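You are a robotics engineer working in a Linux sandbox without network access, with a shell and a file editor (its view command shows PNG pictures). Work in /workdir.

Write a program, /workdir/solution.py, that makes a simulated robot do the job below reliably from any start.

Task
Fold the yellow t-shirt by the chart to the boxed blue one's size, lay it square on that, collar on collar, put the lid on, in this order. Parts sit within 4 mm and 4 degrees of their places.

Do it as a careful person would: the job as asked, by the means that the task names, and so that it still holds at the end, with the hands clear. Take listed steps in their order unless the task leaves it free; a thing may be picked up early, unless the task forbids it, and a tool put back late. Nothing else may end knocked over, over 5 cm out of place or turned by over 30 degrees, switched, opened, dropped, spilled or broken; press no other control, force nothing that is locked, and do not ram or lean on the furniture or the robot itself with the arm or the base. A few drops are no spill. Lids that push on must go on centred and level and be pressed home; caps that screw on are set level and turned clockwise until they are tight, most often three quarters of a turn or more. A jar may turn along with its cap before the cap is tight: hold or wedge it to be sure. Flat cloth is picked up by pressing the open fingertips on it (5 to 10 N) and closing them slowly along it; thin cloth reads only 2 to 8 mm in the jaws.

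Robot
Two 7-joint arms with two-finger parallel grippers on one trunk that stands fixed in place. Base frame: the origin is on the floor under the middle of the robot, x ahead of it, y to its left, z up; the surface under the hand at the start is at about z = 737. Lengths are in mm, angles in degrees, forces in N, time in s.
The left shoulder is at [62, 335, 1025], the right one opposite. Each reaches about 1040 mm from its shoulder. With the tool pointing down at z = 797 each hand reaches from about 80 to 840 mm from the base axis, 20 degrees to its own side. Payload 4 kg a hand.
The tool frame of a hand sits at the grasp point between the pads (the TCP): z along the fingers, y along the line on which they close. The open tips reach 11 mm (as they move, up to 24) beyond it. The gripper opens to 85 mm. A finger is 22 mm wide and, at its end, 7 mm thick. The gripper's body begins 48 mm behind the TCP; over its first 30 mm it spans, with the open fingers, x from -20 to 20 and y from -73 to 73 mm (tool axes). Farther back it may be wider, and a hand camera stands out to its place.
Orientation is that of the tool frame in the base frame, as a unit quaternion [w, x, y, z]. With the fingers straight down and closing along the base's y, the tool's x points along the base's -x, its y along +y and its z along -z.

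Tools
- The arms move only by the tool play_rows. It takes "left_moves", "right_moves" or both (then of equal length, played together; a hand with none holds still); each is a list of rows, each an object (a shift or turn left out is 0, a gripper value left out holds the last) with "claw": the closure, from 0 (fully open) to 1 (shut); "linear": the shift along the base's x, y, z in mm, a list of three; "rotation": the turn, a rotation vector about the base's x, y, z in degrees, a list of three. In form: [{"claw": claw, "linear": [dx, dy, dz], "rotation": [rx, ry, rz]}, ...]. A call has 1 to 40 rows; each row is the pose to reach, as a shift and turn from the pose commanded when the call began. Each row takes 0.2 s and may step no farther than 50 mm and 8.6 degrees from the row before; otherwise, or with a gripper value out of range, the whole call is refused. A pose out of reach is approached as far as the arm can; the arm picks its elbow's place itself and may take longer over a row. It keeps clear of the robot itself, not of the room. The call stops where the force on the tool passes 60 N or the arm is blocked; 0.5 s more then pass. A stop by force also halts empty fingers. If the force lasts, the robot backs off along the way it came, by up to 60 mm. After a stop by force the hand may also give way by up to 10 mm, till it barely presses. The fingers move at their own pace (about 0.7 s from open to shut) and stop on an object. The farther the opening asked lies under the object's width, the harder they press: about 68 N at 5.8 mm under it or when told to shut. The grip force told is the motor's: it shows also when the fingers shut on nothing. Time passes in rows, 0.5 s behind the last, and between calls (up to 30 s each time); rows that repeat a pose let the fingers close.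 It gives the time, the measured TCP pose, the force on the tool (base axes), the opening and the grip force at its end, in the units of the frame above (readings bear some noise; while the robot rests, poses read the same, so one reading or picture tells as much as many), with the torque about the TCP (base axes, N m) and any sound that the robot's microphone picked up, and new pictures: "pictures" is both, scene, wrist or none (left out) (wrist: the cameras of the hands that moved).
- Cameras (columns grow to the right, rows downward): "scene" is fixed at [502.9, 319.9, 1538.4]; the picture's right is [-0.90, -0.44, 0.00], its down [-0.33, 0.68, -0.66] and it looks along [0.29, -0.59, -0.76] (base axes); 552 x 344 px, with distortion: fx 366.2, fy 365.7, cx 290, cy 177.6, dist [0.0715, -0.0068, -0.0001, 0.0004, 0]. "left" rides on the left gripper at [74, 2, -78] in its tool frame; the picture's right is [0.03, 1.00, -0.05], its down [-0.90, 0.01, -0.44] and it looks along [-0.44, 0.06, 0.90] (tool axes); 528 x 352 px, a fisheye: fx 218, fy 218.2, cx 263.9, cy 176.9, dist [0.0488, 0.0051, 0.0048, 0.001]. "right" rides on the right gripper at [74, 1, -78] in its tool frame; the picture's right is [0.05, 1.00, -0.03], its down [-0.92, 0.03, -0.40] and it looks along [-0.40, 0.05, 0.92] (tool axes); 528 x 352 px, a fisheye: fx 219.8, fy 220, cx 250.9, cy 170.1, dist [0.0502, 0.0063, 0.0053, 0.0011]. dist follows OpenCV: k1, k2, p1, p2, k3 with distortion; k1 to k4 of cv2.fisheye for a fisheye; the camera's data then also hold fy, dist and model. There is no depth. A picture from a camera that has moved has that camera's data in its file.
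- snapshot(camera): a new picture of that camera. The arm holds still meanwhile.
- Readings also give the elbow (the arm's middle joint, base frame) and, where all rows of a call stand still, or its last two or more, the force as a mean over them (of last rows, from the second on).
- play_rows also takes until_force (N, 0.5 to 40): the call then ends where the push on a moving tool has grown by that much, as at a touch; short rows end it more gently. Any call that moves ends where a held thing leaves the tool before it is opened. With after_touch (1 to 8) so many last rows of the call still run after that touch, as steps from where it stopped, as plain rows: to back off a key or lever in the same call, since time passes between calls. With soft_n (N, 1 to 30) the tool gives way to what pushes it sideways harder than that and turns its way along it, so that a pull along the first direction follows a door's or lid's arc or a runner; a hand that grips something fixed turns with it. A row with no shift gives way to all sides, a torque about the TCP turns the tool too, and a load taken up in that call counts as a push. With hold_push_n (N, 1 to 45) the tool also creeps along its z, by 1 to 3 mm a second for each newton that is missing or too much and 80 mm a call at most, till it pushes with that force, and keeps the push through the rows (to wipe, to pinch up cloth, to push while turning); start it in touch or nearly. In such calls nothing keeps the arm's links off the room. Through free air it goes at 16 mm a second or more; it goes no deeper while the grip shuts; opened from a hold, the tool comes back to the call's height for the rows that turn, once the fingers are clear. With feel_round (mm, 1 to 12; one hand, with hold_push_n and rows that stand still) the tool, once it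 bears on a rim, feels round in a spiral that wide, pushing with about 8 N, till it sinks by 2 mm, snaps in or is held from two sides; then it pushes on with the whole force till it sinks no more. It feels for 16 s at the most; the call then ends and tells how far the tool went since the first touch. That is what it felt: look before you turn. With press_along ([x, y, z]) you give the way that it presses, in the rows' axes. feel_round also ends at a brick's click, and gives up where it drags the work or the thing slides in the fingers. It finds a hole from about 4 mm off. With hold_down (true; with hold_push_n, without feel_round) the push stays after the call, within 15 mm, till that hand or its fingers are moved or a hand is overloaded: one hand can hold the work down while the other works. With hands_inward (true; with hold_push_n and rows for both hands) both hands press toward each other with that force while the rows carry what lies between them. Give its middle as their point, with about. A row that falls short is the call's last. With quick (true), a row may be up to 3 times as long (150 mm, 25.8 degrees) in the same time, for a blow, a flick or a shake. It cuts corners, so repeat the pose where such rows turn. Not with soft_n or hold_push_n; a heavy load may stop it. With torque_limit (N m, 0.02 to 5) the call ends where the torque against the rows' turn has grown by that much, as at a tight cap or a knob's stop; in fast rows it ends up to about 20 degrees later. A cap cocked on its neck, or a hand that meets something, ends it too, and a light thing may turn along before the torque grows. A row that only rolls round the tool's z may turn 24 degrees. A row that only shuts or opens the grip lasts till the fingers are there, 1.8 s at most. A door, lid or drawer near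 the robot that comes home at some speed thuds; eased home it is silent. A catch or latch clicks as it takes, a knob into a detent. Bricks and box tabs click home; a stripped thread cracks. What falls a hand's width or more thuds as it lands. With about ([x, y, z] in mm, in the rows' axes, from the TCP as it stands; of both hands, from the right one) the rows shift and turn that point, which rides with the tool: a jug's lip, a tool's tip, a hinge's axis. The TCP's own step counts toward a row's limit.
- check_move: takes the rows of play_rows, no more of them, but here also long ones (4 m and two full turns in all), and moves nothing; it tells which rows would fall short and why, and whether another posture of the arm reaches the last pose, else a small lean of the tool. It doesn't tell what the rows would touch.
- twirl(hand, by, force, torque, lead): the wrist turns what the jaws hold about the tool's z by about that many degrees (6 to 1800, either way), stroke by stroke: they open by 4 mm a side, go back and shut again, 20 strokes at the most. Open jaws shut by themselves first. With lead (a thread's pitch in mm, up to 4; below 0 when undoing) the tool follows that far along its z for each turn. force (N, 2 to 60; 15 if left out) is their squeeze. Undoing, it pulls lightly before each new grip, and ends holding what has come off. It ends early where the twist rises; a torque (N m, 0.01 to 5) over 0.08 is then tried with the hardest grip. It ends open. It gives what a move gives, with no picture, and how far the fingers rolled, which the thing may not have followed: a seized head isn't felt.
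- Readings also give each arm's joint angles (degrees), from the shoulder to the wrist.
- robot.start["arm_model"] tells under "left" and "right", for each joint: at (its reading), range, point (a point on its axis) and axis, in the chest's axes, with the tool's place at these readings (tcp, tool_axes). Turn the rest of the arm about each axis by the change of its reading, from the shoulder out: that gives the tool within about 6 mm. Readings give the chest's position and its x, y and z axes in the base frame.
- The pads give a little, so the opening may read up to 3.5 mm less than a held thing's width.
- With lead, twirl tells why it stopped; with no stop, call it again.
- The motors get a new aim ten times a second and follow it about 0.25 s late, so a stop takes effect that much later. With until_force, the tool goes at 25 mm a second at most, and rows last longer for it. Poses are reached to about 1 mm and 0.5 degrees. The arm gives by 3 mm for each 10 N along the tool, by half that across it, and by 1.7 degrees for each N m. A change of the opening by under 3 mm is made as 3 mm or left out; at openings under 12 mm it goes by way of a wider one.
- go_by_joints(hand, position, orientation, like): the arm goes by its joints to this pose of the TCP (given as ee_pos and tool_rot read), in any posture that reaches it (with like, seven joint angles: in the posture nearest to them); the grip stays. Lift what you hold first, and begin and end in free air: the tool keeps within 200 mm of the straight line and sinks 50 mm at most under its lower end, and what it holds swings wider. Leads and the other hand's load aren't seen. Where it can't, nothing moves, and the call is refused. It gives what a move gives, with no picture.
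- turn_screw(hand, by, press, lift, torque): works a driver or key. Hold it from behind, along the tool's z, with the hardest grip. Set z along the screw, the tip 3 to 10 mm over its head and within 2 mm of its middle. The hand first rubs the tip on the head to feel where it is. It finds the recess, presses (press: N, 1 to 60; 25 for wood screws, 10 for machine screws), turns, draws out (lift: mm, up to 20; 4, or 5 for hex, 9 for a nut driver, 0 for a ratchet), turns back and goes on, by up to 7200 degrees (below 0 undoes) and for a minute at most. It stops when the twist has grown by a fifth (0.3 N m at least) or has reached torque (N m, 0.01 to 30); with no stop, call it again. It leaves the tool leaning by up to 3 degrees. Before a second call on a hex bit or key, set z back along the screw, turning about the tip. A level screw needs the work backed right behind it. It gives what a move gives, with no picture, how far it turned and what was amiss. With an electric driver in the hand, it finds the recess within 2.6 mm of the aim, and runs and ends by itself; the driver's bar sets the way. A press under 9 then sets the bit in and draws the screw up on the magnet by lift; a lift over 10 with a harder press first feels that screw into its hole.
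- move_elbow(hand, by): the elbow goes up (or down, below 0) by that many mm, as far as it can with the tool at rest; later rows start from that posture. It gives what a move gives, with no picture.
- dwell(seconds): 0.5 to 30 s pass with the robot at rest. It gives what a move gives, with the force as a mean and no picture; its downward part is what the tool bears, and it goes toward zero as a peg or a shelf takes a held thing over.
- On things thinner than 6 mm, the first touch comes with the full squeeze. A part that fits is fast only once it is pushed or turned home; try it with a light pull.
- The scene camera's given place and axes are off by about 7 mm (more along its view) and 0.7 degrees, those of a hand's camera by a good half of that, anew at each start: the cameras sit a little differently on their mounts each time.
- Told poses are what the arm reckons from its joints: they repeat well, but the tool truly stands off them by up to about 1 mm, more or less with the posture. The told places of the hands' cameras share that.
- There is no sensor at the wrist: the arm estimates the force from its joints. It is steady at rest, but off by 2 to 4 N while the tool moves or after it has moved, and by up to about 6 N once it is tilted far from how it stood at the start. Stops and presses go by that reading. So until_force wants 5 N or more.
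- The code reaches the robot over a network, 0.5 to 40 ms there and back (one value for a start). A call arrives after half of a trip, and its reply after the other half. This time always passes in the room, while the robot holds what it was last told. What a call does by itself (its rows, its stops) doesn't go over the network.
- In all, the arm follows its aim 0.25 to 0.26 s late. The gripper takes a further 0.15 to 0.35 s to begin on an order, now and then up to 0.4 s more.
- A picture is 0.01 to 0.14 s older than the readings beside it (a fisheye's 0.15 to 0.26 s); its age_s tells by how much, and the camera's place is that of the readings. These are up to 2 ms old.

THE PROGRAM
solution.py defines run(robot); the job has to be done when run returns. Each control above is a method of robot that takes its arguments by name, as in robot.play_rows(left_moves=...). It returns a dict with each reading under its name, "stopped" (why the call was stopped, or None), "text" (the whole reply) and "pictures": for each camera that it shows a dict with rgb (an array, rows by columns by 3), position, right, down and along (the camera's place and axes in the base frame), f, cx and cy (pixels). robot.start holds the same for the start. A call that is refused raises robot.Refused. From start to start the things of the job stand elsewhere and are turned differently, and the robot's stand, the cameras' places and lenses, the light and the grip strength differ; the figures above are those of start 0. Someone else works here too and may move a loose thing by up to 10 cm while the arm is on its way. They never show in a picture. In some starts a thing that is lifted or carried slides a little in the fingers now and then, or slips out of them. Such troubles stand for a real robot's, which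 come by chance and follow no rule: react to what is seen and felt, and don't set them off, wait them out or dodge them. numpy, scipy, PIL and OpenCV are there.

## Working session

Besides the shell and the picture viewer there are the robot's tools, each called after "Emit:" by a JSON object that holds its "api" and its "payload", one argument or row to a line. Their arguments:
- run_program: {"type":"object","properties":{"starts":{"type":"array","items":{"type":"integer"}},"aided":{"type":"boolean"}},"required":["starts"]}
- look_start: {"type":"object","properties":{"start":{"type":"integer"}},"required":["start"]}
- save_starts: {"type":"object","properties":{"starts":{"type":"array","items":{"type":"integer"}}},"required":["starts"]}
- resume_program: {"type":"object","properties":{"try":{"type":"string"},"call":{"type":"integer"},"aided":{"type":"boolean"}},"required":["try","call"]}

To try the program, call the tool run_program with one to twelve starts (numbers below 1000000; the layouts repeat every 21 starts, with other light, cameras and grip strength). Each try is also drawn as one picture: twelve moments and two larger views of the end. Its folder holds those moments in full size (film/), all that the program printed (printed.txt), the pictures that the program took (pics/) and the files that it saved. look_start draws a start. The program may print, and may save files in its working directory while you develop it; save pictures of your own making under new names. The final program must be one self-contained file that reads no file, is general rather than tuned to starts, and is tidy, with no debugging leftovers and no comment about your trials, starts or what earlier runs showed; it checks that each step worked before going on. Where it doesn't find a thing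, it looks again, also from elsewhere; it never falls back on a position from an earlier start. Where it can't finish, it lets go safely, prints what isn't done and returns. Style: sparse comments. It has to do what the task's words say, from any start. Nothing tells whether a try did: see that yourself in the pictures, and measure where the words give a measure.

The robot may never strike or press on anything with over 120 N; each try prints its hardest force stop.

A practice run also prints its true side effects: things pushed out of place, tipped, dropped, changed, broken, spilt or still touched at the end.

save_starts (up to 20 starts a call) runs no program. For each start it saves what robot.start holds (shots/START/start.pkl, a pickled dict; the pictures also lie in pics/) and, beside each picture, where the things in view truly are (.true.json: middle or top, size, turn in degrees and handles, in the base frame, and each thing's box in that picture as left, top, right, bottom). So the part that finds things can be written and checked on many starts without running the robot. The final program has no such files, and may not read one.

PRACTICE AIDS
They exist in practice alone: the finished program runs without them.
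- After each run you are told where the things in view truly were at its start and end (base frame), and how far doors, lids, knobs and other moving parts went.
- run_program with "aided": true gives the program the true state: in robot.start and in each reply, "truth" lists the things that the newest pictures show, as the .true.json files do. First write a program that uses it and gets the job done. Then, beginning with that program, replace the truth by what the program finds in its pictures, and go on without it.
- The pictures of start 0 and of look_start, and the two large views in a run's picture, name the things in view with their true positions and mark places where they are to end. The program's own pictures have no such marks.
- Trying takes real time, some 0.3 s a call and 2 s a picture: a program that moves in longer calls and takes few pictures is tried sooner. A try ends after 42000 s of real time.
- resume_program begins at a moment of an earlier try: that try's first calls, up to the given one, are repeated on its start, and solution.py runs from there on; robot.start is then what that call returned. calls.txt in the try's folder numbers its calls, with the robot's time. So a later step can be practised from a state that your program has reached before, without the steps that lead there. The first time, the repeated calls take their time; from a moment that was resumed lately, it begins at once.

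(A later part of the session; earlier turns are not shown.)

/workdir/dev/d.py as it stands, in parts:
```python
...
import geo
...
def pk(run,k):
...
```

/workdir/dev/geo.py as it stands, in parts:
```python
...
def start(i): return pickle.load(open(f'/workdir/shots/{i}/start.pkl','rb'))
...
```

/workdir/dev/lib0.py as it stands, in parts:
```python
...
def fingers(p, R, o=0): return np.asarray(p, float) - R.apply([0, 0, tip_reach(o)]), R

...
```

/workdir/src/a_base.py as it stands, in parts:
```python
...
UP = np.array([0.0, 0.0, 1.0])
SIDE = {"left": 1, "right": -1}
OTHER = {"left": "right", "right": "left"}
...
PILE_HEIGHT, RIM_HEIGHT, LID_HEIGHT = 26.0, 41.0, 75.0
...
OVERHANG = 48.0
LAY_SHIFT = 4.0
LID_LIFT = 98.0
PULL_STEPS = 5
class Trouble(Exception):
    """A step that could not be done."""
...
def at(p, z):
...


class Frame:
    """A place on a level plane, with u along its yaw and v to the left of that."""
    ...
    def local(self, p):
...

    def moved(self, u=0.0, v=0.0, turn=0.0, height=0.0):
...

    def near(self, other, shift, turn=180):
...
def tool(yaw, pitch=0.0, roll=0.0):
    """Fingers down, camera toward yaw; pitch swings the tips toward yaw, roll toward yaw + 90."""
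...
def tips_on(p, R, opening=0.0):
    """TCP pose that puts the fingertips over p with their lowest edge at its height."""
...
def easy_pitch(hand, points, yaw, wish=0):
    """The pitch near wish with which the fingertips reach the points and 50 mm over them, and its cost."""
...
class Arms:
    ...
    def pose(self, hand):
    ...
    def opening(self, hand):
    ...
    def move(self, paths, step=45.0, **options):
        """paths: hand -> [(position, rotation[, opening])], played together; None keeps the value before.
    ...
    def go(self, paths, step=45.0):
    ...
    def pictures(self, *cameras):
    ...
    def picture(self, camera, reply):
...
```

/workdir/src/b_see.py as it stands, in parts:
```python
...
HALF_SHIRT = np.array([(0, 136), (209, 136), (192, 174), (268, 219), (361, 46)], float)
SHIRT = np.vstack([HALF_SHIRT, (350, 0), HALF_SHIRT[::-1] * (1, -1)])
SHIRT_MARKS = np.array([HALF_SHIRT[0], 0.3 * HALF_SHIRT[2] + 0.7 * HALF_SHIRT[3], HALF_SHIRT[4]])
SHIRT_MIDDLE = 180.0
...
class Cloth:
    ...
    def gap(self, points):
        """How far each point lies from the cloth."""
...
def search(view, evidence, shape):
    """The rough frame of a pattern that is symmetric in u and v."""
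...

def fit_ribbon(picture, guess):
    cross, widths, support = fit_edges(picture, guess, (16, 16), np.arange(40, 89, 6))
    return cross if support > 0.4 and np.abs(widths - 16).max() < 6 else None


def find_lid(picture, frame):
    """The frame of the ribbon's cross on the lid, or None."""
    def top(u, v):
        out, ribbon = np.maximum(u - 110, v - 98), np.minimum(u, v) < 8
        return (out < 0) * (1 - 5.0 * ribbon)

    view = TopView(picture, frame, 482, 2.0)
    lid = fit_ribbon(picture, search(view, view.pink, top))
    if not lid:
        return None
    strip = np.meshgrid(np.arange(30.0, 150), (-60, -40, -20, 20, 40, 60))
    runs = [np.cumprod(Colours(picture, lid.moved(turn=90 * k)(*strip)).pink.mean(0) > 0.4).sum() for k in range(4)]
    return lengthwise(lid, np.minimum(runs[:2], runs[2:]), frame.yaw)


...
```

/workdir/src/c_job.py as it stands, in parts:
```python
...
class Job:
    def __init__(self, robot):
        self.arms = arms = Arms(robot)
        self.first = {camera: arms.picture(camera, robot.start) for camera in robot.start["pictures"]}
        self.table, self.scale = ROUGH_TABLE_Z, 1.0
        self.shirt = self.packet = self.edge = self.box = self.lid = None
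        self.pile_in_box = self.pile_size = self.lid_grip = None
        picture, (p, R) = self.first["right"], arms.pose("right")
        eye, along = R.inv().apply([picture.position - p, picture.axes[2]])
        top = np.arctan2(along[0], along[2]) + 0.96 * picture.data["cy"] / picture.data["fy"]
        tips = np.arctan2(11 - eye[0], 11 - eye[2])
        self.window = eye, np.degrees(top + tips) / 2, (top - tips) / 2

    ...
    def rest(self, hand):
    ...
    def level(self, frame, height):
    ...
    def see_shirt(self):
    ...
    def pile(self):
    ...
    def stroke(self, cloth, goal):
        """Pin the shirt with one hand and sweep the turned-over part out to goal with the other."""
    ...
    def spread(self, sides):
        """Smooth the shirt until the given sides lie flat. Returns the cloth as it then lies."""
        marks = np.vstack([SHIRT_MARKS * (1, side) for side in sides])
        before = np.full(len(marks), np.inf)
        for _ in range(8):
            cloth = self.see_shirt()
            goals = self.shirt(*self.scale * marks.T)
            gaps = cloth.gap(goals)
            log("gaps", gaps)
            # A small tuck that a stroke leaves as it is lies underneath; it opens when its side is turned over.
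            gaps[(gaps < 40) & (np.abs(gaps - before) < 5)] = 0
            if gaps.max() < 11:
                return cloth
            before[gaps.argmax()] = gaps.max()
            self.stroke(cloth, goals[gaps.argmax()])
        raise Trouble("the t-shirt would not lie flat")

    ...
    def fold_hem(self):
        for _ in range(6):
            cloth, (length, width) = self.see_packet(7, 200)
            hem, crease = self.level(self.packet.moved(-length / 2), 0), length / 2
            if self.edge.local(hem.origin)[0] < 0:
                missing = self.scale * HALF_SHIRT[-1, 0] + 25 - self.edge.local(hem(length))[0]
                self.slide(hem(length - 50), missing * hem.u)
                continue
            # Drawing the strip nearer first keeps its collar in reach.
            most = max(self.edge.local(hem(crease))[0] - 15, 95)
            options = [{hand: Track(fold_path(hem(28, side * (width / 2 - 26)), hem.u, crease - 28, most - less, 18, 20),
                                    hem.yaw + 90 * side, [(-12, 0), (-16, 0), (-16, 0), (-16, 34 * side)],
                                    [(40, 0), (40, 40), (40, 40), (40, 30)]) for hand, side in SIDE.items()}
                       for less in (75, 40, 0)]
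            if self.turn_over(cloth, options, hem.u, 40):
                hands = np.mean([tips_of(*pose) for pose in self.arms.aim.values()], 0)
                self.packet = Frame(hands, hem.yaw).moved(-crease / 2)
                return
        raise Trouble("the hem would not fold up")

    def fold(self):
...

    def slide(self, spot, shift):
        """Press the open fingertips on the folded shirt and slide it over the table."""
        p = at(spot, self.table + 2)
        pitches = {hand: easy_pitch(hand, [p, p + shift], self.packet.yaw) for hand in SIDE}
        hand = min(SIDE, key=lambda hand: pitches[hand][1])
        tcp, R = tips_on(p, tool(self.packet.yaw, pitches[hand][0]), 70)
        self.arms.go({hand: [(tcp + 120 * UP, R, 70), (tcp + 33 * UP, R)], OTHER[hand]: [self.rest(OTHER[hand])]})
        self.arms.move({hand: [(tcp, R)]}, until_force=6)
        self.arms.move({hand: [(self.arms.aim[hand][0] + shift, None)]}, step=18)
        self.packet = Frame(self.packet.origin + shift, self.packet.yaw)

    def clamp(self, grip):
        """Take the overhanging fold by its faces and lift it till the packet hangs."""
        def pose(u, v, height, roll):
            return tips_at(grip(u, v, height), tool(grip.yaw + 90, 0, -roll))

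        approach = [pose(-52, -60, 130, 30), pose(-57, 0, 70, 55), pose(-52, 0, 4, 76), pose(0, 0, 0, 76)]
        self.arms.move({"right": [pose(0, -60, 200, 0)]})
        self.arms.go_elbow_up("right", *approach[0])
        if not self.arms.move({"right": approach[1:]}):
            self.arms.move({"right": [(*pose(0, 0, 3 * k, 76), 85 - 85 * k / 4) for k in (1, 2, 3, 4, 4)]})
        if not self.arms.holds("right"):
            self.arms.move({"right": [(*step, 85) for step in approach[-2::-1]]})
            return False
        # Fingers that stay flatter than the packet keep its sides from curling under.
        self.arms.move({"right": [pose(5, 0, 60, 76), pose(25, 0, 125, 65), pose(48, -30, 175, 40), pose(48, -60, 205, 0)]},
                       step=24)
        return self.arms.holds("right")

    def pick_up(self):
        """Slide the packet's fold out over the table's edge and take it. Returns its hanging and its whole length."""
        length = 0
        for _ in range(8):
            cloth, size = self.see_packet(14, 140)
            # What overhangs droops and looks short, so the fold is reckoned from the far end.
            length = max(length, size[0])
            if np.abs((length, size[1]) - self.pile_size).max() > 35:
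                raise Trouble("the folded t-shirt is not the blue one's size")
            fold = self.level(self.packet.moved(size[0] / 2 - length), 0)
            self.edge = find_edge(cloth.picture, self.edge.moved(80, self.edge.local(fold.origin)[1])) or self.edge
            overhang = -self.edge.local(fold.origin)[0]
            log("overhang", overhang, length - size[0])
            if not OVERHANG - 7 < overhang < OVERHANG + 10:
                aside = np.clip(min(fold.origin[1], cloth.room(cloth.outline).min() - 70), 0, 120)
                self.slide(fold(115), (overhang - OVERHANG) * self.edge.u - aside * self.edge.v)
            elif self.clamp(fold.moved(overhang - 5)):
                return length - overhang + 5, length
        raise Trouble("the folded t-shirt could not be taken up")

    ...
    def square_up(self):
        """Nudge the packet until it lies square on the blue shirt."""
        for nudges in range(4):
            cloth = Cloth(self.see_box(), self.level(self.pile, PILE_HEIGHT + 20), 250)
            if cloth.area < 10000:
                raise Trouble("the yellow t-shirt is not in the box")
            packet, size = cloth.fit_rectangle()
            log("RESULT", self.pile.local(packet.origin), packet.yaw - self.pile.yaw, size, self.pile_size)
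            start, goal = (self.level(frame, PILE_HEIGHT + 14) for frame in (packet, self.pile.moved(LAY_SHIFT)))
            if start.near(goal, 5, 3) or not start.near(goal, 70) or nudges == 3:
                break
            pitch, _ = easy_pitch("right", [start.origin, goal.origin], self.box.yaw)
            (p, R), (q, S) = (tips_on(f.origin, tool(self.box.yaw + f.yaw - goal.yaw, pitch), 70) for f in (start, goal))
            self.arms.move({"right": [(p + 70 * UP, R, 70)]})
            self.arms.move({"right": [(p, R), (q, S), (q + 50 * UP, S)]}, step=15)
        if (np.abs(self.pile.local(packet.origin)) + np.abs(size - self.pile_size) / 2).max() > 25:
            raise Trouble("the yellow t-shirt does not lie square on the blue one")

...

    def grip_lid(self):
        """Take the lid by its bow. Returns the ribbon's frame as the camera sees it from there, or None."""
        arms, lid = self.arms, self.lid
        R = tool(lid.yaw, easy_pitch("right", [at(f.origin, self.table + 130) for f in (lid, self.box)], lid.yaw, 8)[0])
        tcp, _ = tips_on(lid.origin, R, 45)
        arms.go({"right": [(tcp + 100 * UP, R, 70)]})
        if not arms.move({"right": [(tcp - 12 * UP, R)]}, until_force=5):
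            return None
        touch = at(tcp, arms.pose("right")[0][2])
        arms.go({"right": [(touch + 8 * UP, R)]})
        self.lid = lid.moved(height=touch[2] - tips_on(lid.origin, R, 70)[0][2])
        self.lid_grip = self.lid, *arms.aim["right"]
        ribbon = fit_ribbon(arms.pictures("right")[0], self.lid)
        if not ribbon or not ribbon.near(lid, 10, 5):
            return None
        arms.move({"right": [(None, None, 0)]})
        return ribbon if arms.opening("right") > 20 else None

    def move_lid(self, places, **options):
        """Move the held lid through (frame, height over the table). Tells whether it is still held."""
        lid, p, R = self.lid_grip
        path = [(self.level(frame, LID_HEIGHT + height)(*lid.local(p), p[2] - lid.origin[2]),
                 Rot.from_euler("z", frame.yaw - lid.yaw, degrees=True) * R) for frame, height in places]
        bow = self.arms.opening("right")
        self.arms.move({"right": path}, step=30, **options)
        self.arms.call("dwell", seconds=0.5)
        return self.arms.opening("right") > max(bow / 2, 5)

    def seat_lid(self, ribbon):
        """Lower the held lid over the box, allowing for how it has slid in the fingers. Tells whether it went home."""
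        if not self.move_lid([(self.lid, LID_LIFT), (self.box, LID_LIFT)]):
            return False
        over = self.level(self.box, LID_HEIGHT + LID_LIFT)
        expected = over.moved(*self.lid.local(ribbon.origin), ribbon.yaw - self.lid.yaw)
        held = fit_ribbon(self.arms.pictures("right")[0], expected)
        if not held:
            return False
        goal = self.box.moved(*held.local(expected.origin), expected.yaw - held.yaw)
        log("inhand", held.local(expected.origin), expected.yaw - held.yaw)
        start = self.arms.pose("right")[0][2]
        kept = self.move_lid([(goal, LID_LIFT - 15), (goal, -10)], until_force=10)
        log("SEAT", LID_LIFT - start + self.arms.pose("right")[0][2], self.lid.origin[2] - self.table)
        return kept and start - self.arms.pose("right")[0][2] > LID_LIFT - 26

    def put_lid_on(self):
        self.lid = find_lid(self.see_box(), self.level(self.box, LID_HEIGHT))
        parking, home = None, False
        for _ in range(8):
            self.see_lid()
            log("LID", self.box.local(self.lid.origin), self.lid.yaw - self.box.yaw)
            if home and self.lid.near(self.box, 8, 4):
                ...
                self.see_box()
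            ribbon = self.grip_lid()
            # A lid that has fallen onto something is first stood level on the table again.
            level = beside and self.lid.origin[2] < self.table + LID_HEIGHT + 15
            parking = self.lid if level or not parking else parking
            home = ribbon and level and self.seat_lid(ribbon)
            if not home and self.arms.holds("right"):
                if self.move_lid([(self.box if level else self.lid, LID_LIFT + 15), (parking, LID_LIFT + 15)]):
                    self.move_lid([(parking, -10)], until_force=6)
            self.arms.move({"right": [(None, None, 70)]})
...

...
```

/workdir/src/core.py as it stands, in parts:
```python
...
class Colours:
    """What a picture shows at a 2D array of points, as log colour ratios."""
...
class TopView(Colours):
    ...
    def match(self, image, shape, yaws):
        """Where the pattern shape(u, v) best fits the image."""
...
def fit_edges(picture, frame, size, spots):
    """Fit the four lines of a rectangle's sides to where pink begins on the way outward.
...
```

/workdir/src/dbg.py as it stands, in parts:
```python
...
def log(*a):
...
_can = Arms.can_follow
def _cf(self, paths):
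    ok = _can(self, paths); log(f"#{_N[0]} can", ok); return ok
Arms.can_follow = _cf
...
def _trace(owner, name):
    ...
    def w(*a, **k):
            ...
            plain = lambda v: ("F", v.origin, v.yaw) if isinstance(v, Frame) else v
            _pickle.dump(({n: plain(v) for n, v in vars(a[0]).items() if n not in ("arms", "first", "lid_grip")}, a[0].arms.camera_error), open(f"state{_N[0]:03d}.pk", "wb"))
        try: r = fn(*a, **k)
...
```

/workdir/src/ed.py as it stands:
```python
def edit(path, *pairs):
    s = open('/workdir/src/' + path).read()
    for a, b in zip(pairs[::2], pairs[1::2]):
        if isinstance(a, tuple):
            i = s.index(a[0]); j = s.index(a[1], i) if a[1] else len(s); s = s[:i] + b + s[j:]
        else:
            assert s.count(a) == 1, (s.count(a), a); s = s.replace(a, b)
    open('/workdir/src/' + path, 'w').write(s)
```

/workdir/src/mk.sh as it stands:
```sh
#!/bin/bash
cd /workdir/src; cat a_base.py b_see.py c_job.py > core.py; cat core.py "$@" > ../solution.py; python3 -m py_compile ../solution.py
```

View /workdir/tmp/a.png

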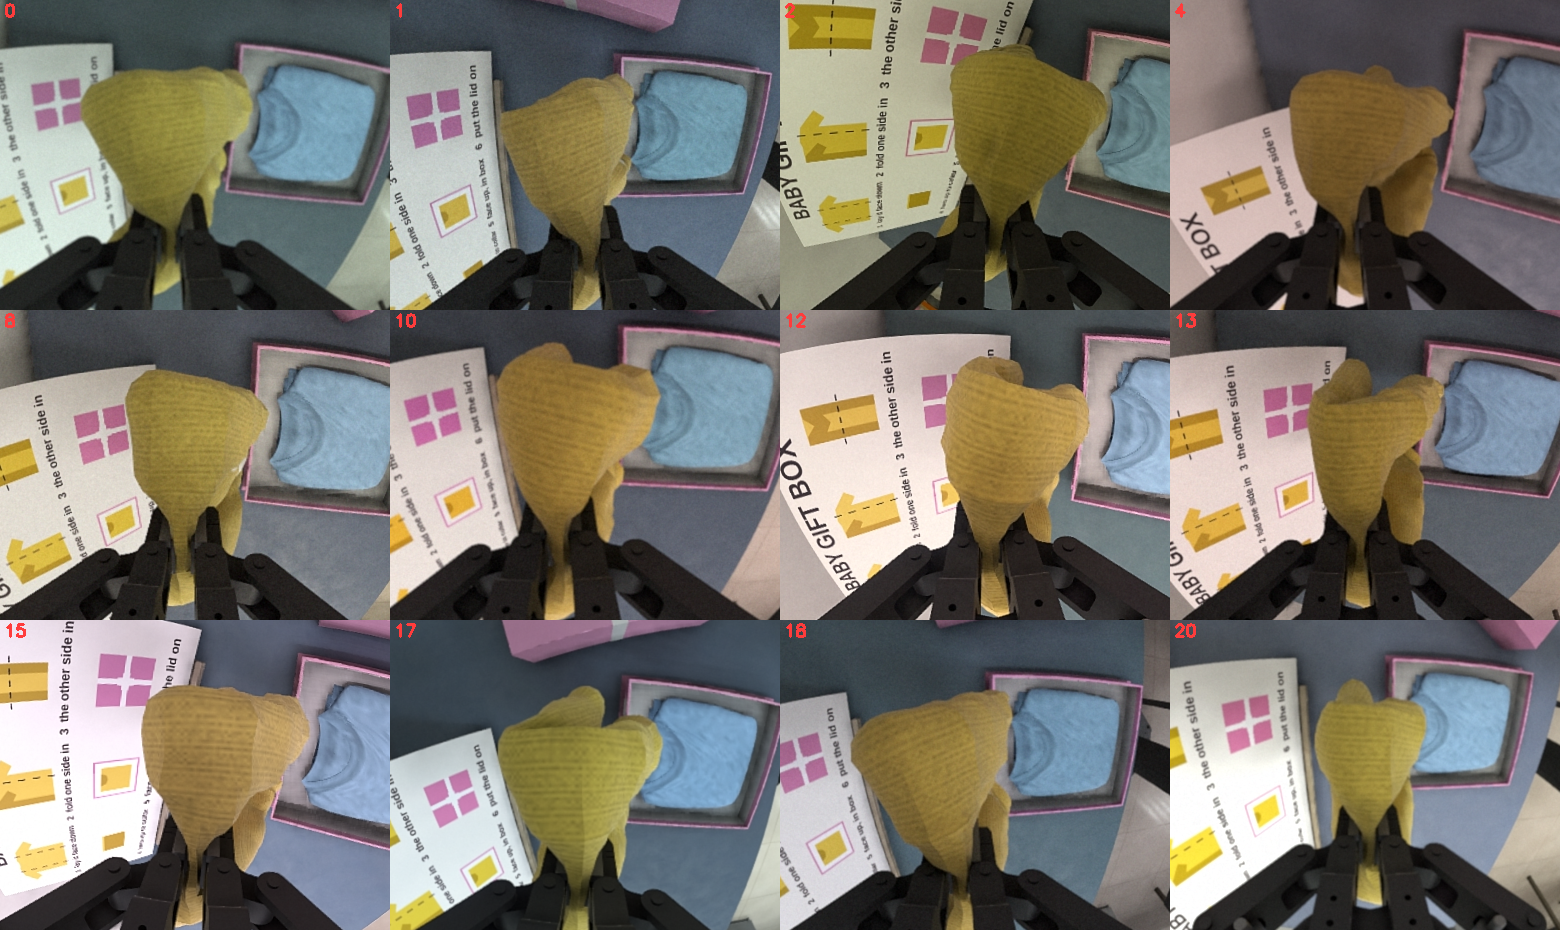

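```bash
cd /workdir; cat > dev/nud.py <<'E'
from d import *
np.set_printoptions(precision=1,suppress=True,linewidth=200)
for run in sorted(glob.glob(f'/workdir/runs/{sys.argv[1]}'),key=lambda r:int(r.split('start')[-1])):
    n=None; print('==',run.split('start')[-1])
    for l in open(run+'/log.txt'):
        m=re.match(r'#(\d+) === fit_rectangle',l)
        if m: n=int(m.group(1))
        if l.startswith('RESULT'):
            _,T=pk(os.path.basename(run),f'p{n:03d}_')
            print('  ',l.strip()[:48].ljust(48),{k:(T[k]['centre'][:2],T[k].get('yaw')) for k in ('baby','folded','yellow')})
        if l.startswith('NUDGE'): print('  ',l.strip())
E
python3 dev/nud.py '025_*'; awk '/>>> square_up/,/>>> put_lid/' runs/025_start10/log.txt | grep -A1 "square_up:" | head -8; awk '/>>> grip_lid/,0' runs/025_start2/log.txt | cut -c1-420 | sed -E 's/\[\[\[.*\]\]\] //'
```

```text
== 0
   RESULT [4.3 3.6] -1.35 [165.5 158.3] [162.3 154. {'baby': ([661.0, -269.0], -94.0), 'folded': ([659.0, -270.0], None), 'yellow': ([652.0, -267.0], None)}
== 1
   RESULT [-6.3  2.2] 1.24 [161.9 146.1] [158.  150 {'baby': ([595.0, -372.0], -101.0), 'folded': ([593.0, -373.0], None), 'yellow': ([579.0, -368.0], None)}
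   RESULT [-4.8  1.8] 0.79 [160.7 145.8] [158.  150 {'baby': ([595.0, -372.0], -101.0), 'folded': ([593.0, -373.0], None), 'yellow': ([580.0, -369.0], None)}
   RESULT [-4.6  1.9] 0.57 [160.8 145.7] [158.  150 {'baby': ([595.0, -372.0], -101.0), 'folded': ([593.0, -373.0], None), 'yellow': ([580.0, -369.0], None)}
   RESULT [-4.   1.8] 0.47 [160.4 145.4] [158.  150 {'baby': ([595.0, -372.0], -101.0), 'folded': ([593.0, -373.0], None), 'yellow': ([581.0, -369.0], None)}
== 2
   RESULT [ 6.9 -2.9] -5.16 [161.8 159.7] [160.5 15 {'baby': ([753.0, -283.0], -72.0), 'folded': ([752.0, -285.0], None), 'yellow': ([750.0, -285.0], None)}
   RESULT [ 6.2 -1.7] -3.87 [161.5 160.4] [160.5 15 {'baby': ([753.0, -283.0], -72.0), 'folded': ([752.0, -285.0], None), 'yellow': ([750.0, -285.0], None)}
   RESULT [ 5.8 -1.8] -3.79 [161.5 160.9] [160.5 15 {'baby': ([753.0, -283.0], -72.0), 'folded': ([752.0, -285.0], None), 'yellow': ([750.0, -285.0], None)}
   RESULT [ 5.7 -1.5] -3.65 [161.4 161.1] [160.5 15 {'baby': ([753.0, -283.0], -72.0), 'folded': ([752.0, -285.0], None), 'yellow': ([749.0, -285.0], None)}
== 4
   RESULT [2.8 0. ] -3.32 [164.5 134.8] [160.  151. {'baby': ([750.0, -182.0], -95.0), 'folded': ([748.0, -183.0], None), 'yellow': ([740.0, -179.0], None)}
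   RESULT [ 2.8 -0.5] -2.53 [163.9 136. ] [160.  15 {'baby': ([750.0, -182.0], -95.0), 'folded': ([748.0, -183.0], None), 'yellow': ([740.0, -179.0], None)}
== 8
   RESULT [4.7 1.1] 0.51 [162.1 144.1] [159.8 152.1 {'baby': ([665.0, -305.0], -98.0), 'folded': ([663.0, -306.0], None), 'yellow': ([658.0, -304.0], None)}
== 10
   RESULT [-6.2  3.1] -0.55 [166. 154.] [159.2 150. {'baby': ([648.0, -236.0], -89.0), 'folded': ([646.0, -237.0], None), 'yellow': ([631.0, -233.0], None)}
   RESULT [-3.8  2.3] -0.11 [165.1 154. ] [159.2 15 {'baby': ([649.0, -237.0], -89.0), 'folded': ([647.0, -238.0], None), 'yellow': ([634.0, -234.0], None)}
   RESULT [-4.1  2.5] 0.22 [165.6 154.1] [159.2 150 {'baby': ([650.0, -237.0], -89.0), 'folded': ([647.0, -238.0], None), 'yellow': ([634.0, -234.0], None)}
   RESULT [-3.6  2.4] 0.11 [165.1 154. ] [159.2 150 {'baby': ([650.0, -237.0], -89.0), 'folded': ([647.0, -238.0], None), 'yellow': ([635.0, -234.0], None)}
== 12
   RESULT [2.4 3. ] 2.85 [170.6 152.1] [159.5 151.2 {'baby': ([753.0, -243.0], -86.0), 'folded': ([751.0, -244.0], None), 'yellow': ([745.0, -243.0], None)}
== 13
   RESULT [-6.7  0.6] -1.27 [167.2 153.4] [159.2 15 {'baby': ([659.0, -457.0], -99.0), 'folded': ([657.0, -458.0], None), 'yellow': ([642.0, -452.0], None)}
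   RESULT [-5.6  0.4] -0.88 [167.4 153.5] [159.2 15 {'baby': ([659.0, -457.0], -99.0), 'folded': ([657.0, -458.0], None), 'yellow': ([644.0, -453.0], None)}
   RESULT [-5.1  0.4] -0.75 [167.2 153.7] [159.2 15 {'baby': ([659.0, -457.0], -99.0), 'folded': ([657.0, -458.0], None), 'yellow': ([644.0, -453.0], None)}
   RESULT [-5.1  0.3] -0.55 [167.2 153.6] [159.2 15 {'baby': ([659.0, -457.0], -99.0), 'folded': ([658.0, -458.0], None), 'yellow': ([644.0, -453.0], None)}
== 15
   RESULT [2.8 4.3] 0.59 [167.3 143.5] [161.1 152.7 {'baby': ([694.0, -223.0], -76.0), 'folded': ([693.0, -225.0], None), 'yellow': ([683.0, -222.0], None)}
== 17
   RESULT [-8.3 -5.4] -2.77 [169.5 146.8] [162.  15 {'baby': ([591.0, -412.0], -114.0), 'folded': ([589.0, -412.0], None), 'yellow': ([572.0, -406.0], None)}
   RESULT [-6.6 -3.6] -3.01 [170.3 145.8] [162.  15 {'baby': ([591.0, -412.0], -114.0), 'folded': ([589.0, -412.0], None), 'yellow': ([575.0, -406.0], None)}
   RESULT [-5.  -3.6] -3.12 [169.5 145.6] [162.  15 {'baby': ([591.0, -412.0], -114.0), 'folded': ([589.0, -412.0], None), 'yellow': ([576.0, -406.0], None)}
   RESULT [-4.6 -3.2] -2.91 [169.2 145.4] [162.  15 {'baby': ([591.0, -412.0], -114.0), 'folded': ([589.0, -412.0], None), 'yellow': ([576.0, -406.0], None)}
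== 18
   RESULT [-5.3  2.4] 1.90 [163.7 158.8] [159.3 151 {'baby': ([569.0, -365.0], -106.0), 'folded': ([567.0, -366.0], None), 'yellow': ([554.0, -360.0], None)}
   RESULT [-4.4  2.2] 2.12 [165.5 158.8] [159.3 151 {'baby': ([569.0, -365.0], -106.0), 'folded': ([567.0, -366.0], None), 'yellow': ([556.0, -361.0], None)}
   RESULT [-3.2  1.9] 2.34 [166.2 159. ] [159.3 151 {'baby': ([569.0, -365.0], -106.0), 'folded': ([567.0, -366.0], None), 'yellow': ([556.0, -361.0], None)}
   RESULT [-2.9  1.8] 2.28 [166.3 159.3] [159.3 151 {'baby': ([569.0, -365.0], -106.0), 'folded': ([567.0, -366.0], None), 'yellow': ([557.0, -361.0], None)}
== 20
   RESULT [-2.2 -0.3] -4.12 [167.  140.5] [157.5 15 {'baby': ([458.0, -555.0], -121.0), 'folded': ([456.0, -555.0], None), 'yellow': ([447.0, -548.0], None)}
   RESULT [-1.8 -2. ] -2.64 [166.3 141.3] [157.5 15 {'baby': ([458.0, -555.0], -121.0), 'folded': ([456.0, -555.0], None), 'yellow': ([447.0, -549.0], None)}
   RESULT [-1.4 -1.5] -1.70 [166.5 140.9] [157.5 15 {'baby': ([458.0, -555.0], -121.0), 'folded': ([456.0, -555.0], None), 'yellow': ([447.0, -549.0], None)}
   RESULT [-1.2 -1.7] -1.25 [166.4 140.8] [157.5 15 {'baby': ([458.0, -555.0], -121.0), 'folded': ([456.0, -555.0], None), 'yellow': ([447.0, -549.0], None)}
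#108 [992s t=193.6] square_up:1003 stop=None
       right [ 636.1 -232.2  859. ] F [1.0, -0.7, 1.5] o 70.4 0.1 q [  0  48 -19  70  16  64 -19]
#109 [1009s t=196.1] square_up:1004 stop=None
       right [ 646.8 -234.9  839.4] F [1.4, -0.7, 0.0] o 70.4 0.0 q [  0  51 -18  69  16  62 -18]
--
#114 [1014s t=202.6] square_up:1003 stop=None
       right [ 640.9 -233.3  858.8] F [1.4, -0.6, 1.0] o 70.4 0.0 q [  0  49 -19  69  16  64 -18]
#115 [1029s t=205.1] square_up:1004 stop=None
#144 >>> grip_lid
#145 [1070s t=248.9] grip_lid:1015 stop=None
       right [ 700.8 -567.5  932.3] F [0.9, 0.3, 1.6] o 70.5 0.1 q [-35  58 -41  44  31  79  17]
#146 [1073s t=253.9] grip_lid:1016 stop=stopped in row 3 (right hand): the force on the tool changed by as much as was asked; the commanded pose now lies on the row's line, as far along as the tool got
       right [ 700.5 -568.3  833.1] F [-0.3, 2.3, 1.9] o 70.5 0.1 q [-36  62 -38  53  32  66  15]
#147 [1074s t=254.6] grip_lid:1019 stop=None
       right [ 699.7 -568.   840.8] F [0.8, 0.3, 1.2] o 70.5 0.1 q [-36  62 -38  53  32  66  15]
#149 snap {'camera': 'right'} [([703.0, -567.0, 787.0], -81.0, 0), ([753.0, -283.0, 755.0], -72.0, 0)]
#149 === fit_ribbon -> F([ 703.6 -568.1  815.4], 8.9)
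#150 [1076s t=257.5] grip_lid:1025 stop=None
       right [ 700.  -567.8  841. ] F [1.7, 0.7, 0.6] o 42.0 35.7 q [-36  62 -38  53  32  66  15]
#150 === grip_lid -> F([ 703.6 -568.1  815.4], 8.9)
#151 [1079s t=260.8] move_lid:1034 stop=None
       right [ 749.5 -283.6  932. ] F [0.7, -0.2, 0.3] o 42.0 34.9 q [ -9  57 -39  44  32  78   2]
#154 snap {'camera': 'right'} [([752.0, -283.0, 869.0], -72.0, 0), ([753.0, -283.0, 755.0], -72.0, 0)]
#154 === fit_ribbon -> F([ 756.6 -281.2  906.6], 18.2)
inhand [-4.1 -1.2] -0.06
#155 [1101s t=267.2] move_lid:1034 stop=stopped in row 5 (right hand): the force on the tool changed by as much as was asked; the commanded pose now lies on the row's line, as far along as the tool got
       right [ 746.7 -286.   854.1] F [1.5, 0.4, 0.7] o 42.0 34.7 q [-10  60 -36  52  32  67   0]
SEAT 20.0 81.77
#157 [1108s t=269.3] put_lid_on:1073 stop=None
       right [ 745.6 -286.   853.9] F [0.1, 1.2, 1.0] o 70.8 0.0 q [-10  60 -36  52  32  67   0]
#158 [1109s t=270.2] put_lid_on:1075 stop=None
       right [ 745.6 -286.5  914.1] F [0.3, 0.0, 0.5] o 70.8 0.1 q [-10  57 -37  47  30  75   2]
#159 [1110s t=271.3] travel:629 stop=None
       left [430.  370.4 992.2] F [0.0, -0.7, 0.2] o 85.2 0.0 q [-24  14 -22 103   6  65   0]
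       right [ 692.3 -310.6 1013.3] F [1.1, 1.3, 0.2] o 85.2 0.1 q [-17  44 -41  56  27  76   2]
#161 snap {'camera': 'right'} [([748.0, -286.0, 791.0], -72.0, 0), ([750.0, -285.0, 755.0], -72.0, 0)]
#161 === fit_ribbon -> F([ 748.1 -285.5  808.6], 18.3)
#161 === find_lid -> F([ 748.1 -285.5  808.6], 18.3)
LID [-5.  -1.2] 0.19
#161 === put_lid_on -> None
#162 [1113s t=274.6] travel:629 stop=None
       left [429.9 370.5 992.2] F [-0.6, 0.2, 0.2] o 85.2 0.2 q [-24  14 -22 103   6  65   0]
       right [ 428.8 -369.7  992.8] F [1.0, 1.1, 1.1] o 85.2 0.1 q [-40  16 -42 102  12  66  -7]
```

```bash
cd /workdir; cat > dev/t_inhand.py <<'E'
from d import *
np.set_printoptions(precision=2,suppress=True,linewidth=200)
nums=lambda l:[float(x) for x in re.findall(r'-?\d+\.\d*',l)]
def width(pic,F):
    v,u=np.meshgrid(np.arange(60,130,0.5),[20,30,40,50,60])
    w=0
    for s in (1,-1):
        p=Colours(pic,F(u,s*v)).pinkness.mean(0)
        w+=v[0,ndimage.gaussian_filter1d(p,3,order=1).argmin()]
    return w
for run in sorted(glob.glob('/workdir/runs/019_*')+glob.glob('/workdir/runs/025_*')):
    L=open(run+'/log.txt').read().splitlines(); last=None; name=os.path.basename(run)
    for l in L:
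        m=re.match(r'#(\d+) === fit_ribbon -> F',l)
        if m: last=(int(m.group(1)),nums(l))
        if '=== grip_lid -> F' in l: grip=last
        if l.startswith('inhand'):
            out=[]
            for n,v in (grip,last):
                pic,T=pk(name,f'p{n:03d}_'); F=Frame(v[:3],v[3])
                cross,w,sup=fit_edges(pic,F,(16,16),np.arange(40,89,6))
                out.append((w,width(pic,cross),pic.position[2]-F.origin[2],T['white']['centre'][2]-F.origin[2],T['white']['tilt'],cross.local(np.array(T['white']['centre']))))
            a,b=out
            print(name,l,'| true drop %.1f tilt %s'%(a[3]-b[3],b[4]),'ribbon',a[2]*(a[0]/b[0]-1),'outline %.1f'%(a[2]*(a[1]/b[1]-1)),a[1],round(a[2]),a[5],b[5])
E
python3 dev/t_inhand.py
```

```text
019_start0 inhand [-0.2 -0.6] -0.00 | true drop 0.3 tilt 0 ribbon [0.61 0.81] outline 0.3 203.0 111 [-1.15 -0.8 ] [-0.68 -1.36]
019_start10 inhand [ 0.2 -0.3] -0.22 | true drop -0.8 tilt 0 ribbon [ 0.11 -1.73] outline 0.3 199.0 113 [-0.21 -0.01] [-0.06  0.81]
019_start11 inhand [-0.9 -1.4] -0.10 | true drop -0.2 tilt 0 ribbon [1.2  1.27] outline 5.7 208.5 113 [2.23 1.07] [ 1.55 -0.01]
019_start2 inhand [-1.7  1.4] -3.75 | true drop 5.0 tilt 0 ribbon [5.91 4.92] outline 19.0 228.0 112 [-0.66  0.47] [-2.84  0.16]
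019_start3 inhand [-0.6 -0.4] -0.21 | true drop -0.2 tilt 0 ribbon [0.35 0.39] outline 8.9 215.0 118 [ 2.77 -1.04] [ 2.17 -1.26]
019_start4 inhand [-0.  -0.2] -0.19 | true drop 0.2 tilt 0 ribbon [0.15 0.85] outline 6.7 205.5 113 [-1.42  0.9 ] [-1.8   1.21]
019_start5 inhand [0.3 0.4] 0.14 | true drop -0.2 tilt 0 ribbon [-0.11  0.24] outline 18.6 206.5 114 [-3.38  0.71] [-3.48  0.85]
019_start6 inhand [0.  0.7] -0.00 | true drop 0.2 tilt 0 ribbon [-0.15  1.74] outline 21.6 222.5 119 [-2.93 -0.63] [-3.14 -1.26]
019_start7 inhand [-0.4 -0.5] 0.13 | true drop 1.0 tilt 0 ribbon [-0.  0.] outline 1.1 208.5 116 [ 0.24 -0.45] [ 0.72 -0.46]
019_start9 inhand [ 0.7 -0.2] 0.04 | true drop -0.5 tilt 0 ribbon [1.25 1.96] outline 1.9 217.5 115 [3.27 0.87] [4.11 1.77]
025_start0 inhand [ 0.2 -1.1] 0.07 | true drop -0.4 tilt 0 ribbon [-0.56  0.35] outline 0.0 203.5 111 [-0.17 -0.19] [-0.1  -1.31]
025_start1 inhand [-0.6  0. ] -0.22 | true drop 0.4 tilt 0 ribbon [ 0.45 -0.04] outline 0.6 188.0 119 [-2.44 -0.03] [-2.4  -0.31]
025_start10 inhand [-0.3 -1.1] 0.25 | true drop 0.3 tilt 0 ribbon [-0.35  0.07] outline 0.6 198.0 113 [-0.29  0.48] [-0.79  1.19]
025_start12 inhand [-0.7  0.3] -0.37 | true drop 1.9 tilt 0 ribbon [1.46 3.55] outline 3.4 205.0 114 [-1.79  2.64] [-3.44  2.57]
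025_start13 inhand [0.1 0.3] 0.19 | true drop -0.1 tilt 0 ribbon [1.97 1.49] outline 16.7 215.5 119 [-0.27  1.11] [0.28 1.05]
025_start15 inhand [0.5 0.2] -0.00 | true drop -0.1 tilt 0 ribbon [-1.61 -1.83] outline 0.6 204.5 119 [1.53 0.82] [1.24 1.65]
025_start17 inhand [0.6 0.4] -3.92 | true drop 1.6 tilt 0 ribbon [1.3  1.66] outline 1.7 205.0 116 [ 0.68 -1.19] [-0.2  -1.08]
025_start18 inhand [-2.7 -0.4] 0.02 | true drop 5.2 tilt 0 ribbon [5.39 5.9 ] outline 6.0 197.0 118 [-1.27 -1.4 ] [-3.57 -1.14]
025_start2 inhand [-4.1 -1.2] -0.06 | true drop 9.2 tilt 0 ribbon [10.58 10.47] outline 24.7 229.5 114 [-0.49  1.29] [-4.93 -0.29]
025_start20 inhand [-0.6  1.5] -0.07 | true drop -0.1 tilt 0 ribbon [-0.72 -0.62] outline 0.0 191.0 119 [-2.92  0.68] [-2.59  1.48]
025_start4 inhand [1.5 0. ] 3.34 | true drop 0.5 tilt 0 ribbon [2.06 1.67] outline 7.3 206.5 114 [-1.24  1.08] [-1.01  0.5 ]
025_start8 inhand [0.1 1.8] -0.25 | true drop 0.2 tilt 0 ribbon [-1.98 -0.16] outline 0.3 202.5 118 [0.44 1.34] [0.11 1.32]
```

```bash
cd /workdir/src; cat > /tmp/e.py <<'E'
import sys; sys.path.insert(0,'/workdir/src')
from ed import edit
edit('dbg.py','ok = _can(self, paths); log','ok = _can(self, paths); _N[0] += 1; log')
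edit('b_see.py', ('def fit_ribbon(', 'def find_lid'), '''def fit_ribbon(picture, guess):
    """The frame of the ribbon's cross, or None, and the ribbon's width."""
    cross, widths, support = fit_edges(picture, guess, (16, 16), np.arange(40, 89, 6))
    return cross if support > 0.4 and np.abs(widths - 16).max() < 6 else None, widths.mean()


''', '    lid = fit_ribbon(picture, search(', '    lid, _ = fit_ribbon(picture, search(',
'SHIRT_MARKS = np.array([HALF_SHIRT[0], 0.3 * HALF_SHIRT[2] + 0.7 * HALF_SHIRT[3], HALF_SHIRT[4]])',
'''# Points of that outline, and how far the cloth may fall short of each. A small tuck opens when its side is folded.
SHIRT_MARKS = np.array([(0, 136, 35), (70, 136, 11), (245, 205, 11), (361, 46, 11)], float)''')
edit('c_job.py', ('        before = np.full(len(marks)', '        raise Trouble("the t-shirt would not lie flat")'), '''        for strokes in range(8):
            cloth = self.see_shirt()
            goals = self.shirt(*self.scale * marks.T[:2])
            excess = cloth.gap(goals) - marks[:, 2]
            log("gaps", cloth.gap(goals))
            if excess.max() < 2 * strokes:
                return cloth
            self.stroke(cloth, goals[np.argmax(cloth.gap(goals) * (excess > 0))])
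''',
'marks = np.vstack([SHIRT_MARKS * (1, side) for side in sides])','marks = np.vstack([SHIRT_MARKS * (1, side, 1) for side in sides])',
('    def slide(self', '    def clamp('), '''    def slide(self, start, goal):
        """Press the open fingertips on the folded shirt and slide it from one frame to another."""
        yaw = self.edge.yaw
        pitches = {hand: easy_pitch(hand, [start.origin, goal.origin], yaw) for hand in SIDE}
        hand = min(SIDE, key=lambda hand: pitches[hand][1])
        (p, R), end = (tips_on(f(height=2), tool(yaw + f.yaw - start.yaw, pitches[hand][0]), 70) for f in (start, goal))
        self.arms.go({hand: [(p + 120 * UP, R, 70), (p + 33 * UP, R)], OTHER[hand]: [self.rest(OTHER[hand])]})
        self.arms.move({hand: [(p, R)]}, until_force=6)
        self.arms.move({hand: [(at(end[0], self.arms.aim[hand][0][2]), end[1])]}, step=18)
        self.packet = goal.moved(*start.local(self.packet.origin), self.packet.yaw - start.yaw)

''',
'self.slide(hem(length - 50), missing * hem.u)','self.slide(hem.moved(length - 50), hem.moved(length - 50 + missing))',
'''                self.slide(fold(115), (overhang - OVERHANG) * self.edge.u - aside * self.edge.v)
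''','''                shift = (overhang - OVERHANG) * self.edge.u - aside * self.edge.v
                self.slide(fold.moved(115), Frame(fold(115) + shift, fold.yaw))
''',
('            start, goal = (self.level(frame, PILE_HEIGHT + 14)', '        if (np.abs(self.pile.local(packet.origin))'), '''            if packet.near(self.pile, 3, 2) or not packet.near(self.pile, 70) or nudges == 2:
                break
            self.slide(self.level(packet, PILE_HEIGHT), self.pile)
''', 'for nudges in range(4):', 'for nudges in range(3):',
('    def grip_lid(self):', '        arms, lid = self.arms'), '''    def grip_lid(self):
        """Take the lid by its bow, noting how the camera then sees the ribbon. Tells whether it is held."""
''',
('        ribbon = fit_ribbon(arms.pictures', '    def move_lid('), '''        self.ribbon = cross, _ = fit_ribbon(arms.pictures("right")[0], self.lid)
        if not cross or not cross.near(lid, 10, 5):
            return False
        arms.move({"right": [(None, None, 0)]})
        return arms.opening("right") > 20

''',
('    def seat_lid(', '    def put_lid_on('), '''    def seat_lid(self):
        """Lower the held lid over the box, allowing for how it has slid in the fingers. Tells whether it went home."""
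        if not self.move_lid([(self.lid, LID_LIFT), (self.box, LID_LIFT)]):
            return False
        (cross, width), picture = self.ribbon, self.arms.pictures("right")[0]
        over = self.level(self.box, self.lid.origin[2] - self.table + LID_LIFT)
        expected = over.moved(*self.lid.local(cross.origin), cross.yaw - self.lid.yaw)
        seen, seen_width = fit_ribbon(picture, expected)
        if not seen:
            return False
        # A lid that has sunk in the fingers shows a narrower ribbon.
        held = Frame(picture.position + (seen.origin - picture.position) * width / seen_width, seen.yaw)
        goal = self.box.moved(*held.local(expected.origin), expected.yaw - held.yaw)
        log("inhand", held.local(expected.origin), expected.yaw - held.yaw, held.origin[2] - expected.origin[2])
        below = self.arms.pose("right")[0][2] - held.origin[2]
        kept = self.move_lid([(goal, LID_LIFT - 15), (goal, -15)], until_force=10)
        log("SEAT", self.arms.pose("right")[0][2] - below - self.lid.origin[2], self.lid.origin[2] - self.table)
        return kept and self.arms.pose("right")[0][2] - below < self.lid.origin[2] + 18

''',
'''        path = [(self.level(frame, LID_HEIGHT + height)(*lid.local(p), p[2] - lid.origin[2]),
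                 Rot.from_euler("z", frame.yaw - lid.yaw, degrees=True) * R) for frame, height in places]
''','''        path = [(at(frame(*lid.local(p)), p[2] + lift), Rot.from_euler("z", frame.yaw - lid.yaw, degrees=True) * R)
                for frame, lift in places]
''', '"""Move the held lid through (frame, height over the table).', '"""Move the held lid through (frame, lift).',
'            ribbon = self.grip_lid()\n','            held = self.grip_lid()\n',
'home = ribbon and level and self.seat_lid(ribbon)','home = held and level and self.seat_lid()',
'self.move_lid([(parking, -10)], until_force=6)','self.move_lid([(parking, self.table + LID_HEIGHT - self.lid.origin[2] - 10)], until_force=6)')
edit('a_base.py','LID_LIFT = 98.0','LID_LIFT = 92.0')
E
python3 /tmp/e.py; ./mk.sh dbg.py; sed -n '/def square_up/,/def let_go/p' c_job.py
```

```text
    def square_up(self):
        """Nudge the packet until it lies square on the blue shirt."""
        for nudges in range(3):
            cloth = Cloth(self.see_box(), self.level(self.pile, PILE_HEIGHT + 20), 250)
            if cloth.area < 10000:
                raise Trouble("the yellow t-shirt is not in the box")
            packet, size = cloth.fit_rectangle()
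            log("RESULT", self.pile.local(packet.origin), packet.yaw - self.pile.yaw, size, self.pile_size)
            if packet.near(self.pile, 3, 2) or not packet.near(self.pile, 70) or nudges == 2:
                break
            self.slide(self.level(packet, PILE_HEIGHT), self.pile)
        if (np.abs(self.pile.local(packet.origin)) + np.abs(size - self.pile_size) / 2).max() > 25:
            raise Trouble("the yellow t-shirt does not lie square on the blue one")

    # ------------------------------------------------------------ the lid

    def grip_lid(self):
        """Take the lid by its bow, noting how the camera then sees the ribbon. Tells whether it is held."""
        arms, lid = self.arms, self.lid
        R = tool(lid.yaw, easy_pitch("right", [at(f.origin, self.table + 130) for f in (lid, self.box)], lid.yaw, 8)[0])
        tcp, _ = tips_on(lid.origin, R, 45)
        arms.go({"right": [(tcp + 100 * UP, R, 70)]})
        if not arms.move({"right": [(tcp - 12 * UP, R)]}, until_force=5):
            return None
        touch = at(tcp, arms.pose("right")[0][2])
        arms.go({"right": [(touch + 8 * UP, R)]})
        self.lid = lid.moved(height=touch[2] - tips_on(lid.origin, R, 70)[0][2])
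        self.lid_grip = self.lid, *arms.aim["right"]
        self.ribbon = cross, _ = fit_ribbon(arms.pictures("right")[0], self.lid)
        if not cross or not cross.near(lid, 10, 5):
            return False
        arms.move({"right": [(None, None, 0)]})
        return arms.opening("right") > 20

    def move_lid(self, places, **options):
        """Move the held lid through (frame, lift). Tells whether it is still held."""
        lid, p, R = self.lid_grip
        path = [(at(frame(*lid.local(p)), p[2] + lift), Rot.from_euler("z", frame.yaw - lid.yaw, degrees=True) * R)
                for frame, lift in places]
        bow = self.arms.opening("right")
        self.arms.move({"right": path}, step=30, **options)
        self.arms.call("dwell", seconds=0.5)
        return self.arms.opening("right") > max(bow / 2, 5)

    def seat_lid(self):
        """Lower the held lid over the box, allowing for how it has slid in the fingers. Tells whether it went home."""
        if not self.move_lid([(self.lid, LID_LIFT), (self.box, LID_LIFT)]):
            return False
        (cross, width), picture = self.ribbon, self.arms.pictures("right")[0]
        over = self.level(self.box, self.lid.origin[2] - self.table + LID_LIFT)
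        expected = over.moved(*self.lid.local(cross.origin), cross.yaw - self.lid.yaw)
        seen, seen_width = fit_ribbon(picture, expected)
        if not seen:
            return False
        # A lid that has sunk in the fingers shows a narrower ribbon.
        held = Frame(picture.position + (seen.origin - picture.position) * width / seen_width, seen.yaw)
        goal = self.box.moved(*held.local(expected.origin), expected.yaw - held.yaw)
        log("inhand", held.local(expected.origin), expected.yaw - held.yaw, held.origin[2] - expected.origin[2])
        below = self.arms.pose("right")[0][2] - held.origin[2]
        kept = self.move_lid([(goal, LID_LIFT - 15), (goal, -15)], until_force=10)
        log("SEAT", self.arms.pose("right")[0][2] - below - self.lid.origin[2], self.lid.origin[2] - self.table)
        return kept and self.arms.pose("right")[0][2] - below < self.lid.origin[2] + 18

    def put_lid_on(self):
        self.lid = find_lid(self.see_box(), self.level(self.box, LID_HEIGHT))
        parking, home = None, False
        for _ in range(8):
            self.see_lid()
            log("LID", self.box.local(self.lid.origin), self.lid.yaw - self.box.yaw)
            if home and self.lid.near(self.box, 8, 4):
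                return
            beside = not self.lid.near(self.box, 190)
            if beside and parking:
                self.see_box()
            held = self.grip_lid()
            # A lid that has fallen onto something is first stood level on the table again.
            level = beside and self.lid.origin[2] < self.table + LID_HEIGHT + 15
            parking = self.lid if level or not parking else parking
            home = held and level and self.seat_lid()
            if not home and self.arms.holds("right"):
                if self.move_lid([(self.box if level else self.lid, LID_LIFT + 15), (parking, LID_LIFT + 15)]):
                    self.move_lid([(parking, self.table + LID_HEIGHT - self.lid.origin[2] - 10)], until_force=6)
            self.arms.move({"right": [(None, None, 70)]})
            self.lid = Frame(self.arms.aim["right"][0], self.box.yaw if home else self.lid.yaw)
            self.arms.move({"right": [(self.lid(height=60), None)]})
        raise Trouble("the lid would not go on")

    def let_go(self):
```

```bash
cd /workdir/src; cat > /tmp/e.py <<'E'
import sys; sys.path.insert(0,'/workdir/src')
from ed import edit
edit('c_job.py', '''        path = [(at(frame(*lid.local(p)), p[2] + lift), Rot.from_euler("z", frame.yaw - lid.yaw, degrees=True) * R)
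                for frame, lift in places]
''','''        path = [(self.level(frame, LID_HEIGHT + height)(*lid.local(p), p[2] - lid.origin[2]),
                 Rot.from_euler("z", frame.yaw - lid.yaw, degrees=True) * R) for frame, height in places]
''', '"""Move the held lid through (frame, lift).', '"""Move the held lid through (frame, height over the table).',
'self.move_lid([(parking, self.table + LID_HEIGHT - self.lid.origin[2] - 10)], until_force=6)','self.move_lid([(parking, -10)], until_force=6)',
'self.level(self.box, self.lid.origin[2] - self.table + LID_LIFT)','self.level(self.box, LID_HEIGHT + LID_LIFT)',
'(goal, -15)]','(goal, -10)]',
'''until_force=5):
            return None''','''until_force=5):
            return False''',
'self.pile_size = self.lid_grip = None','self.pile_size = self.lid_grip = self.ribbon = None')
edit('a_base.py','LID_LIFT = 92.0','LID_LIFT = 98.0')
edit('dbg.py','("arms", "first", "lid_grip")','("arms", "first", "lid_grip", "ribbon")')
E
python3 /tmp/e.py; ./mk.sh dbg.py
```

```text
(no output)
```

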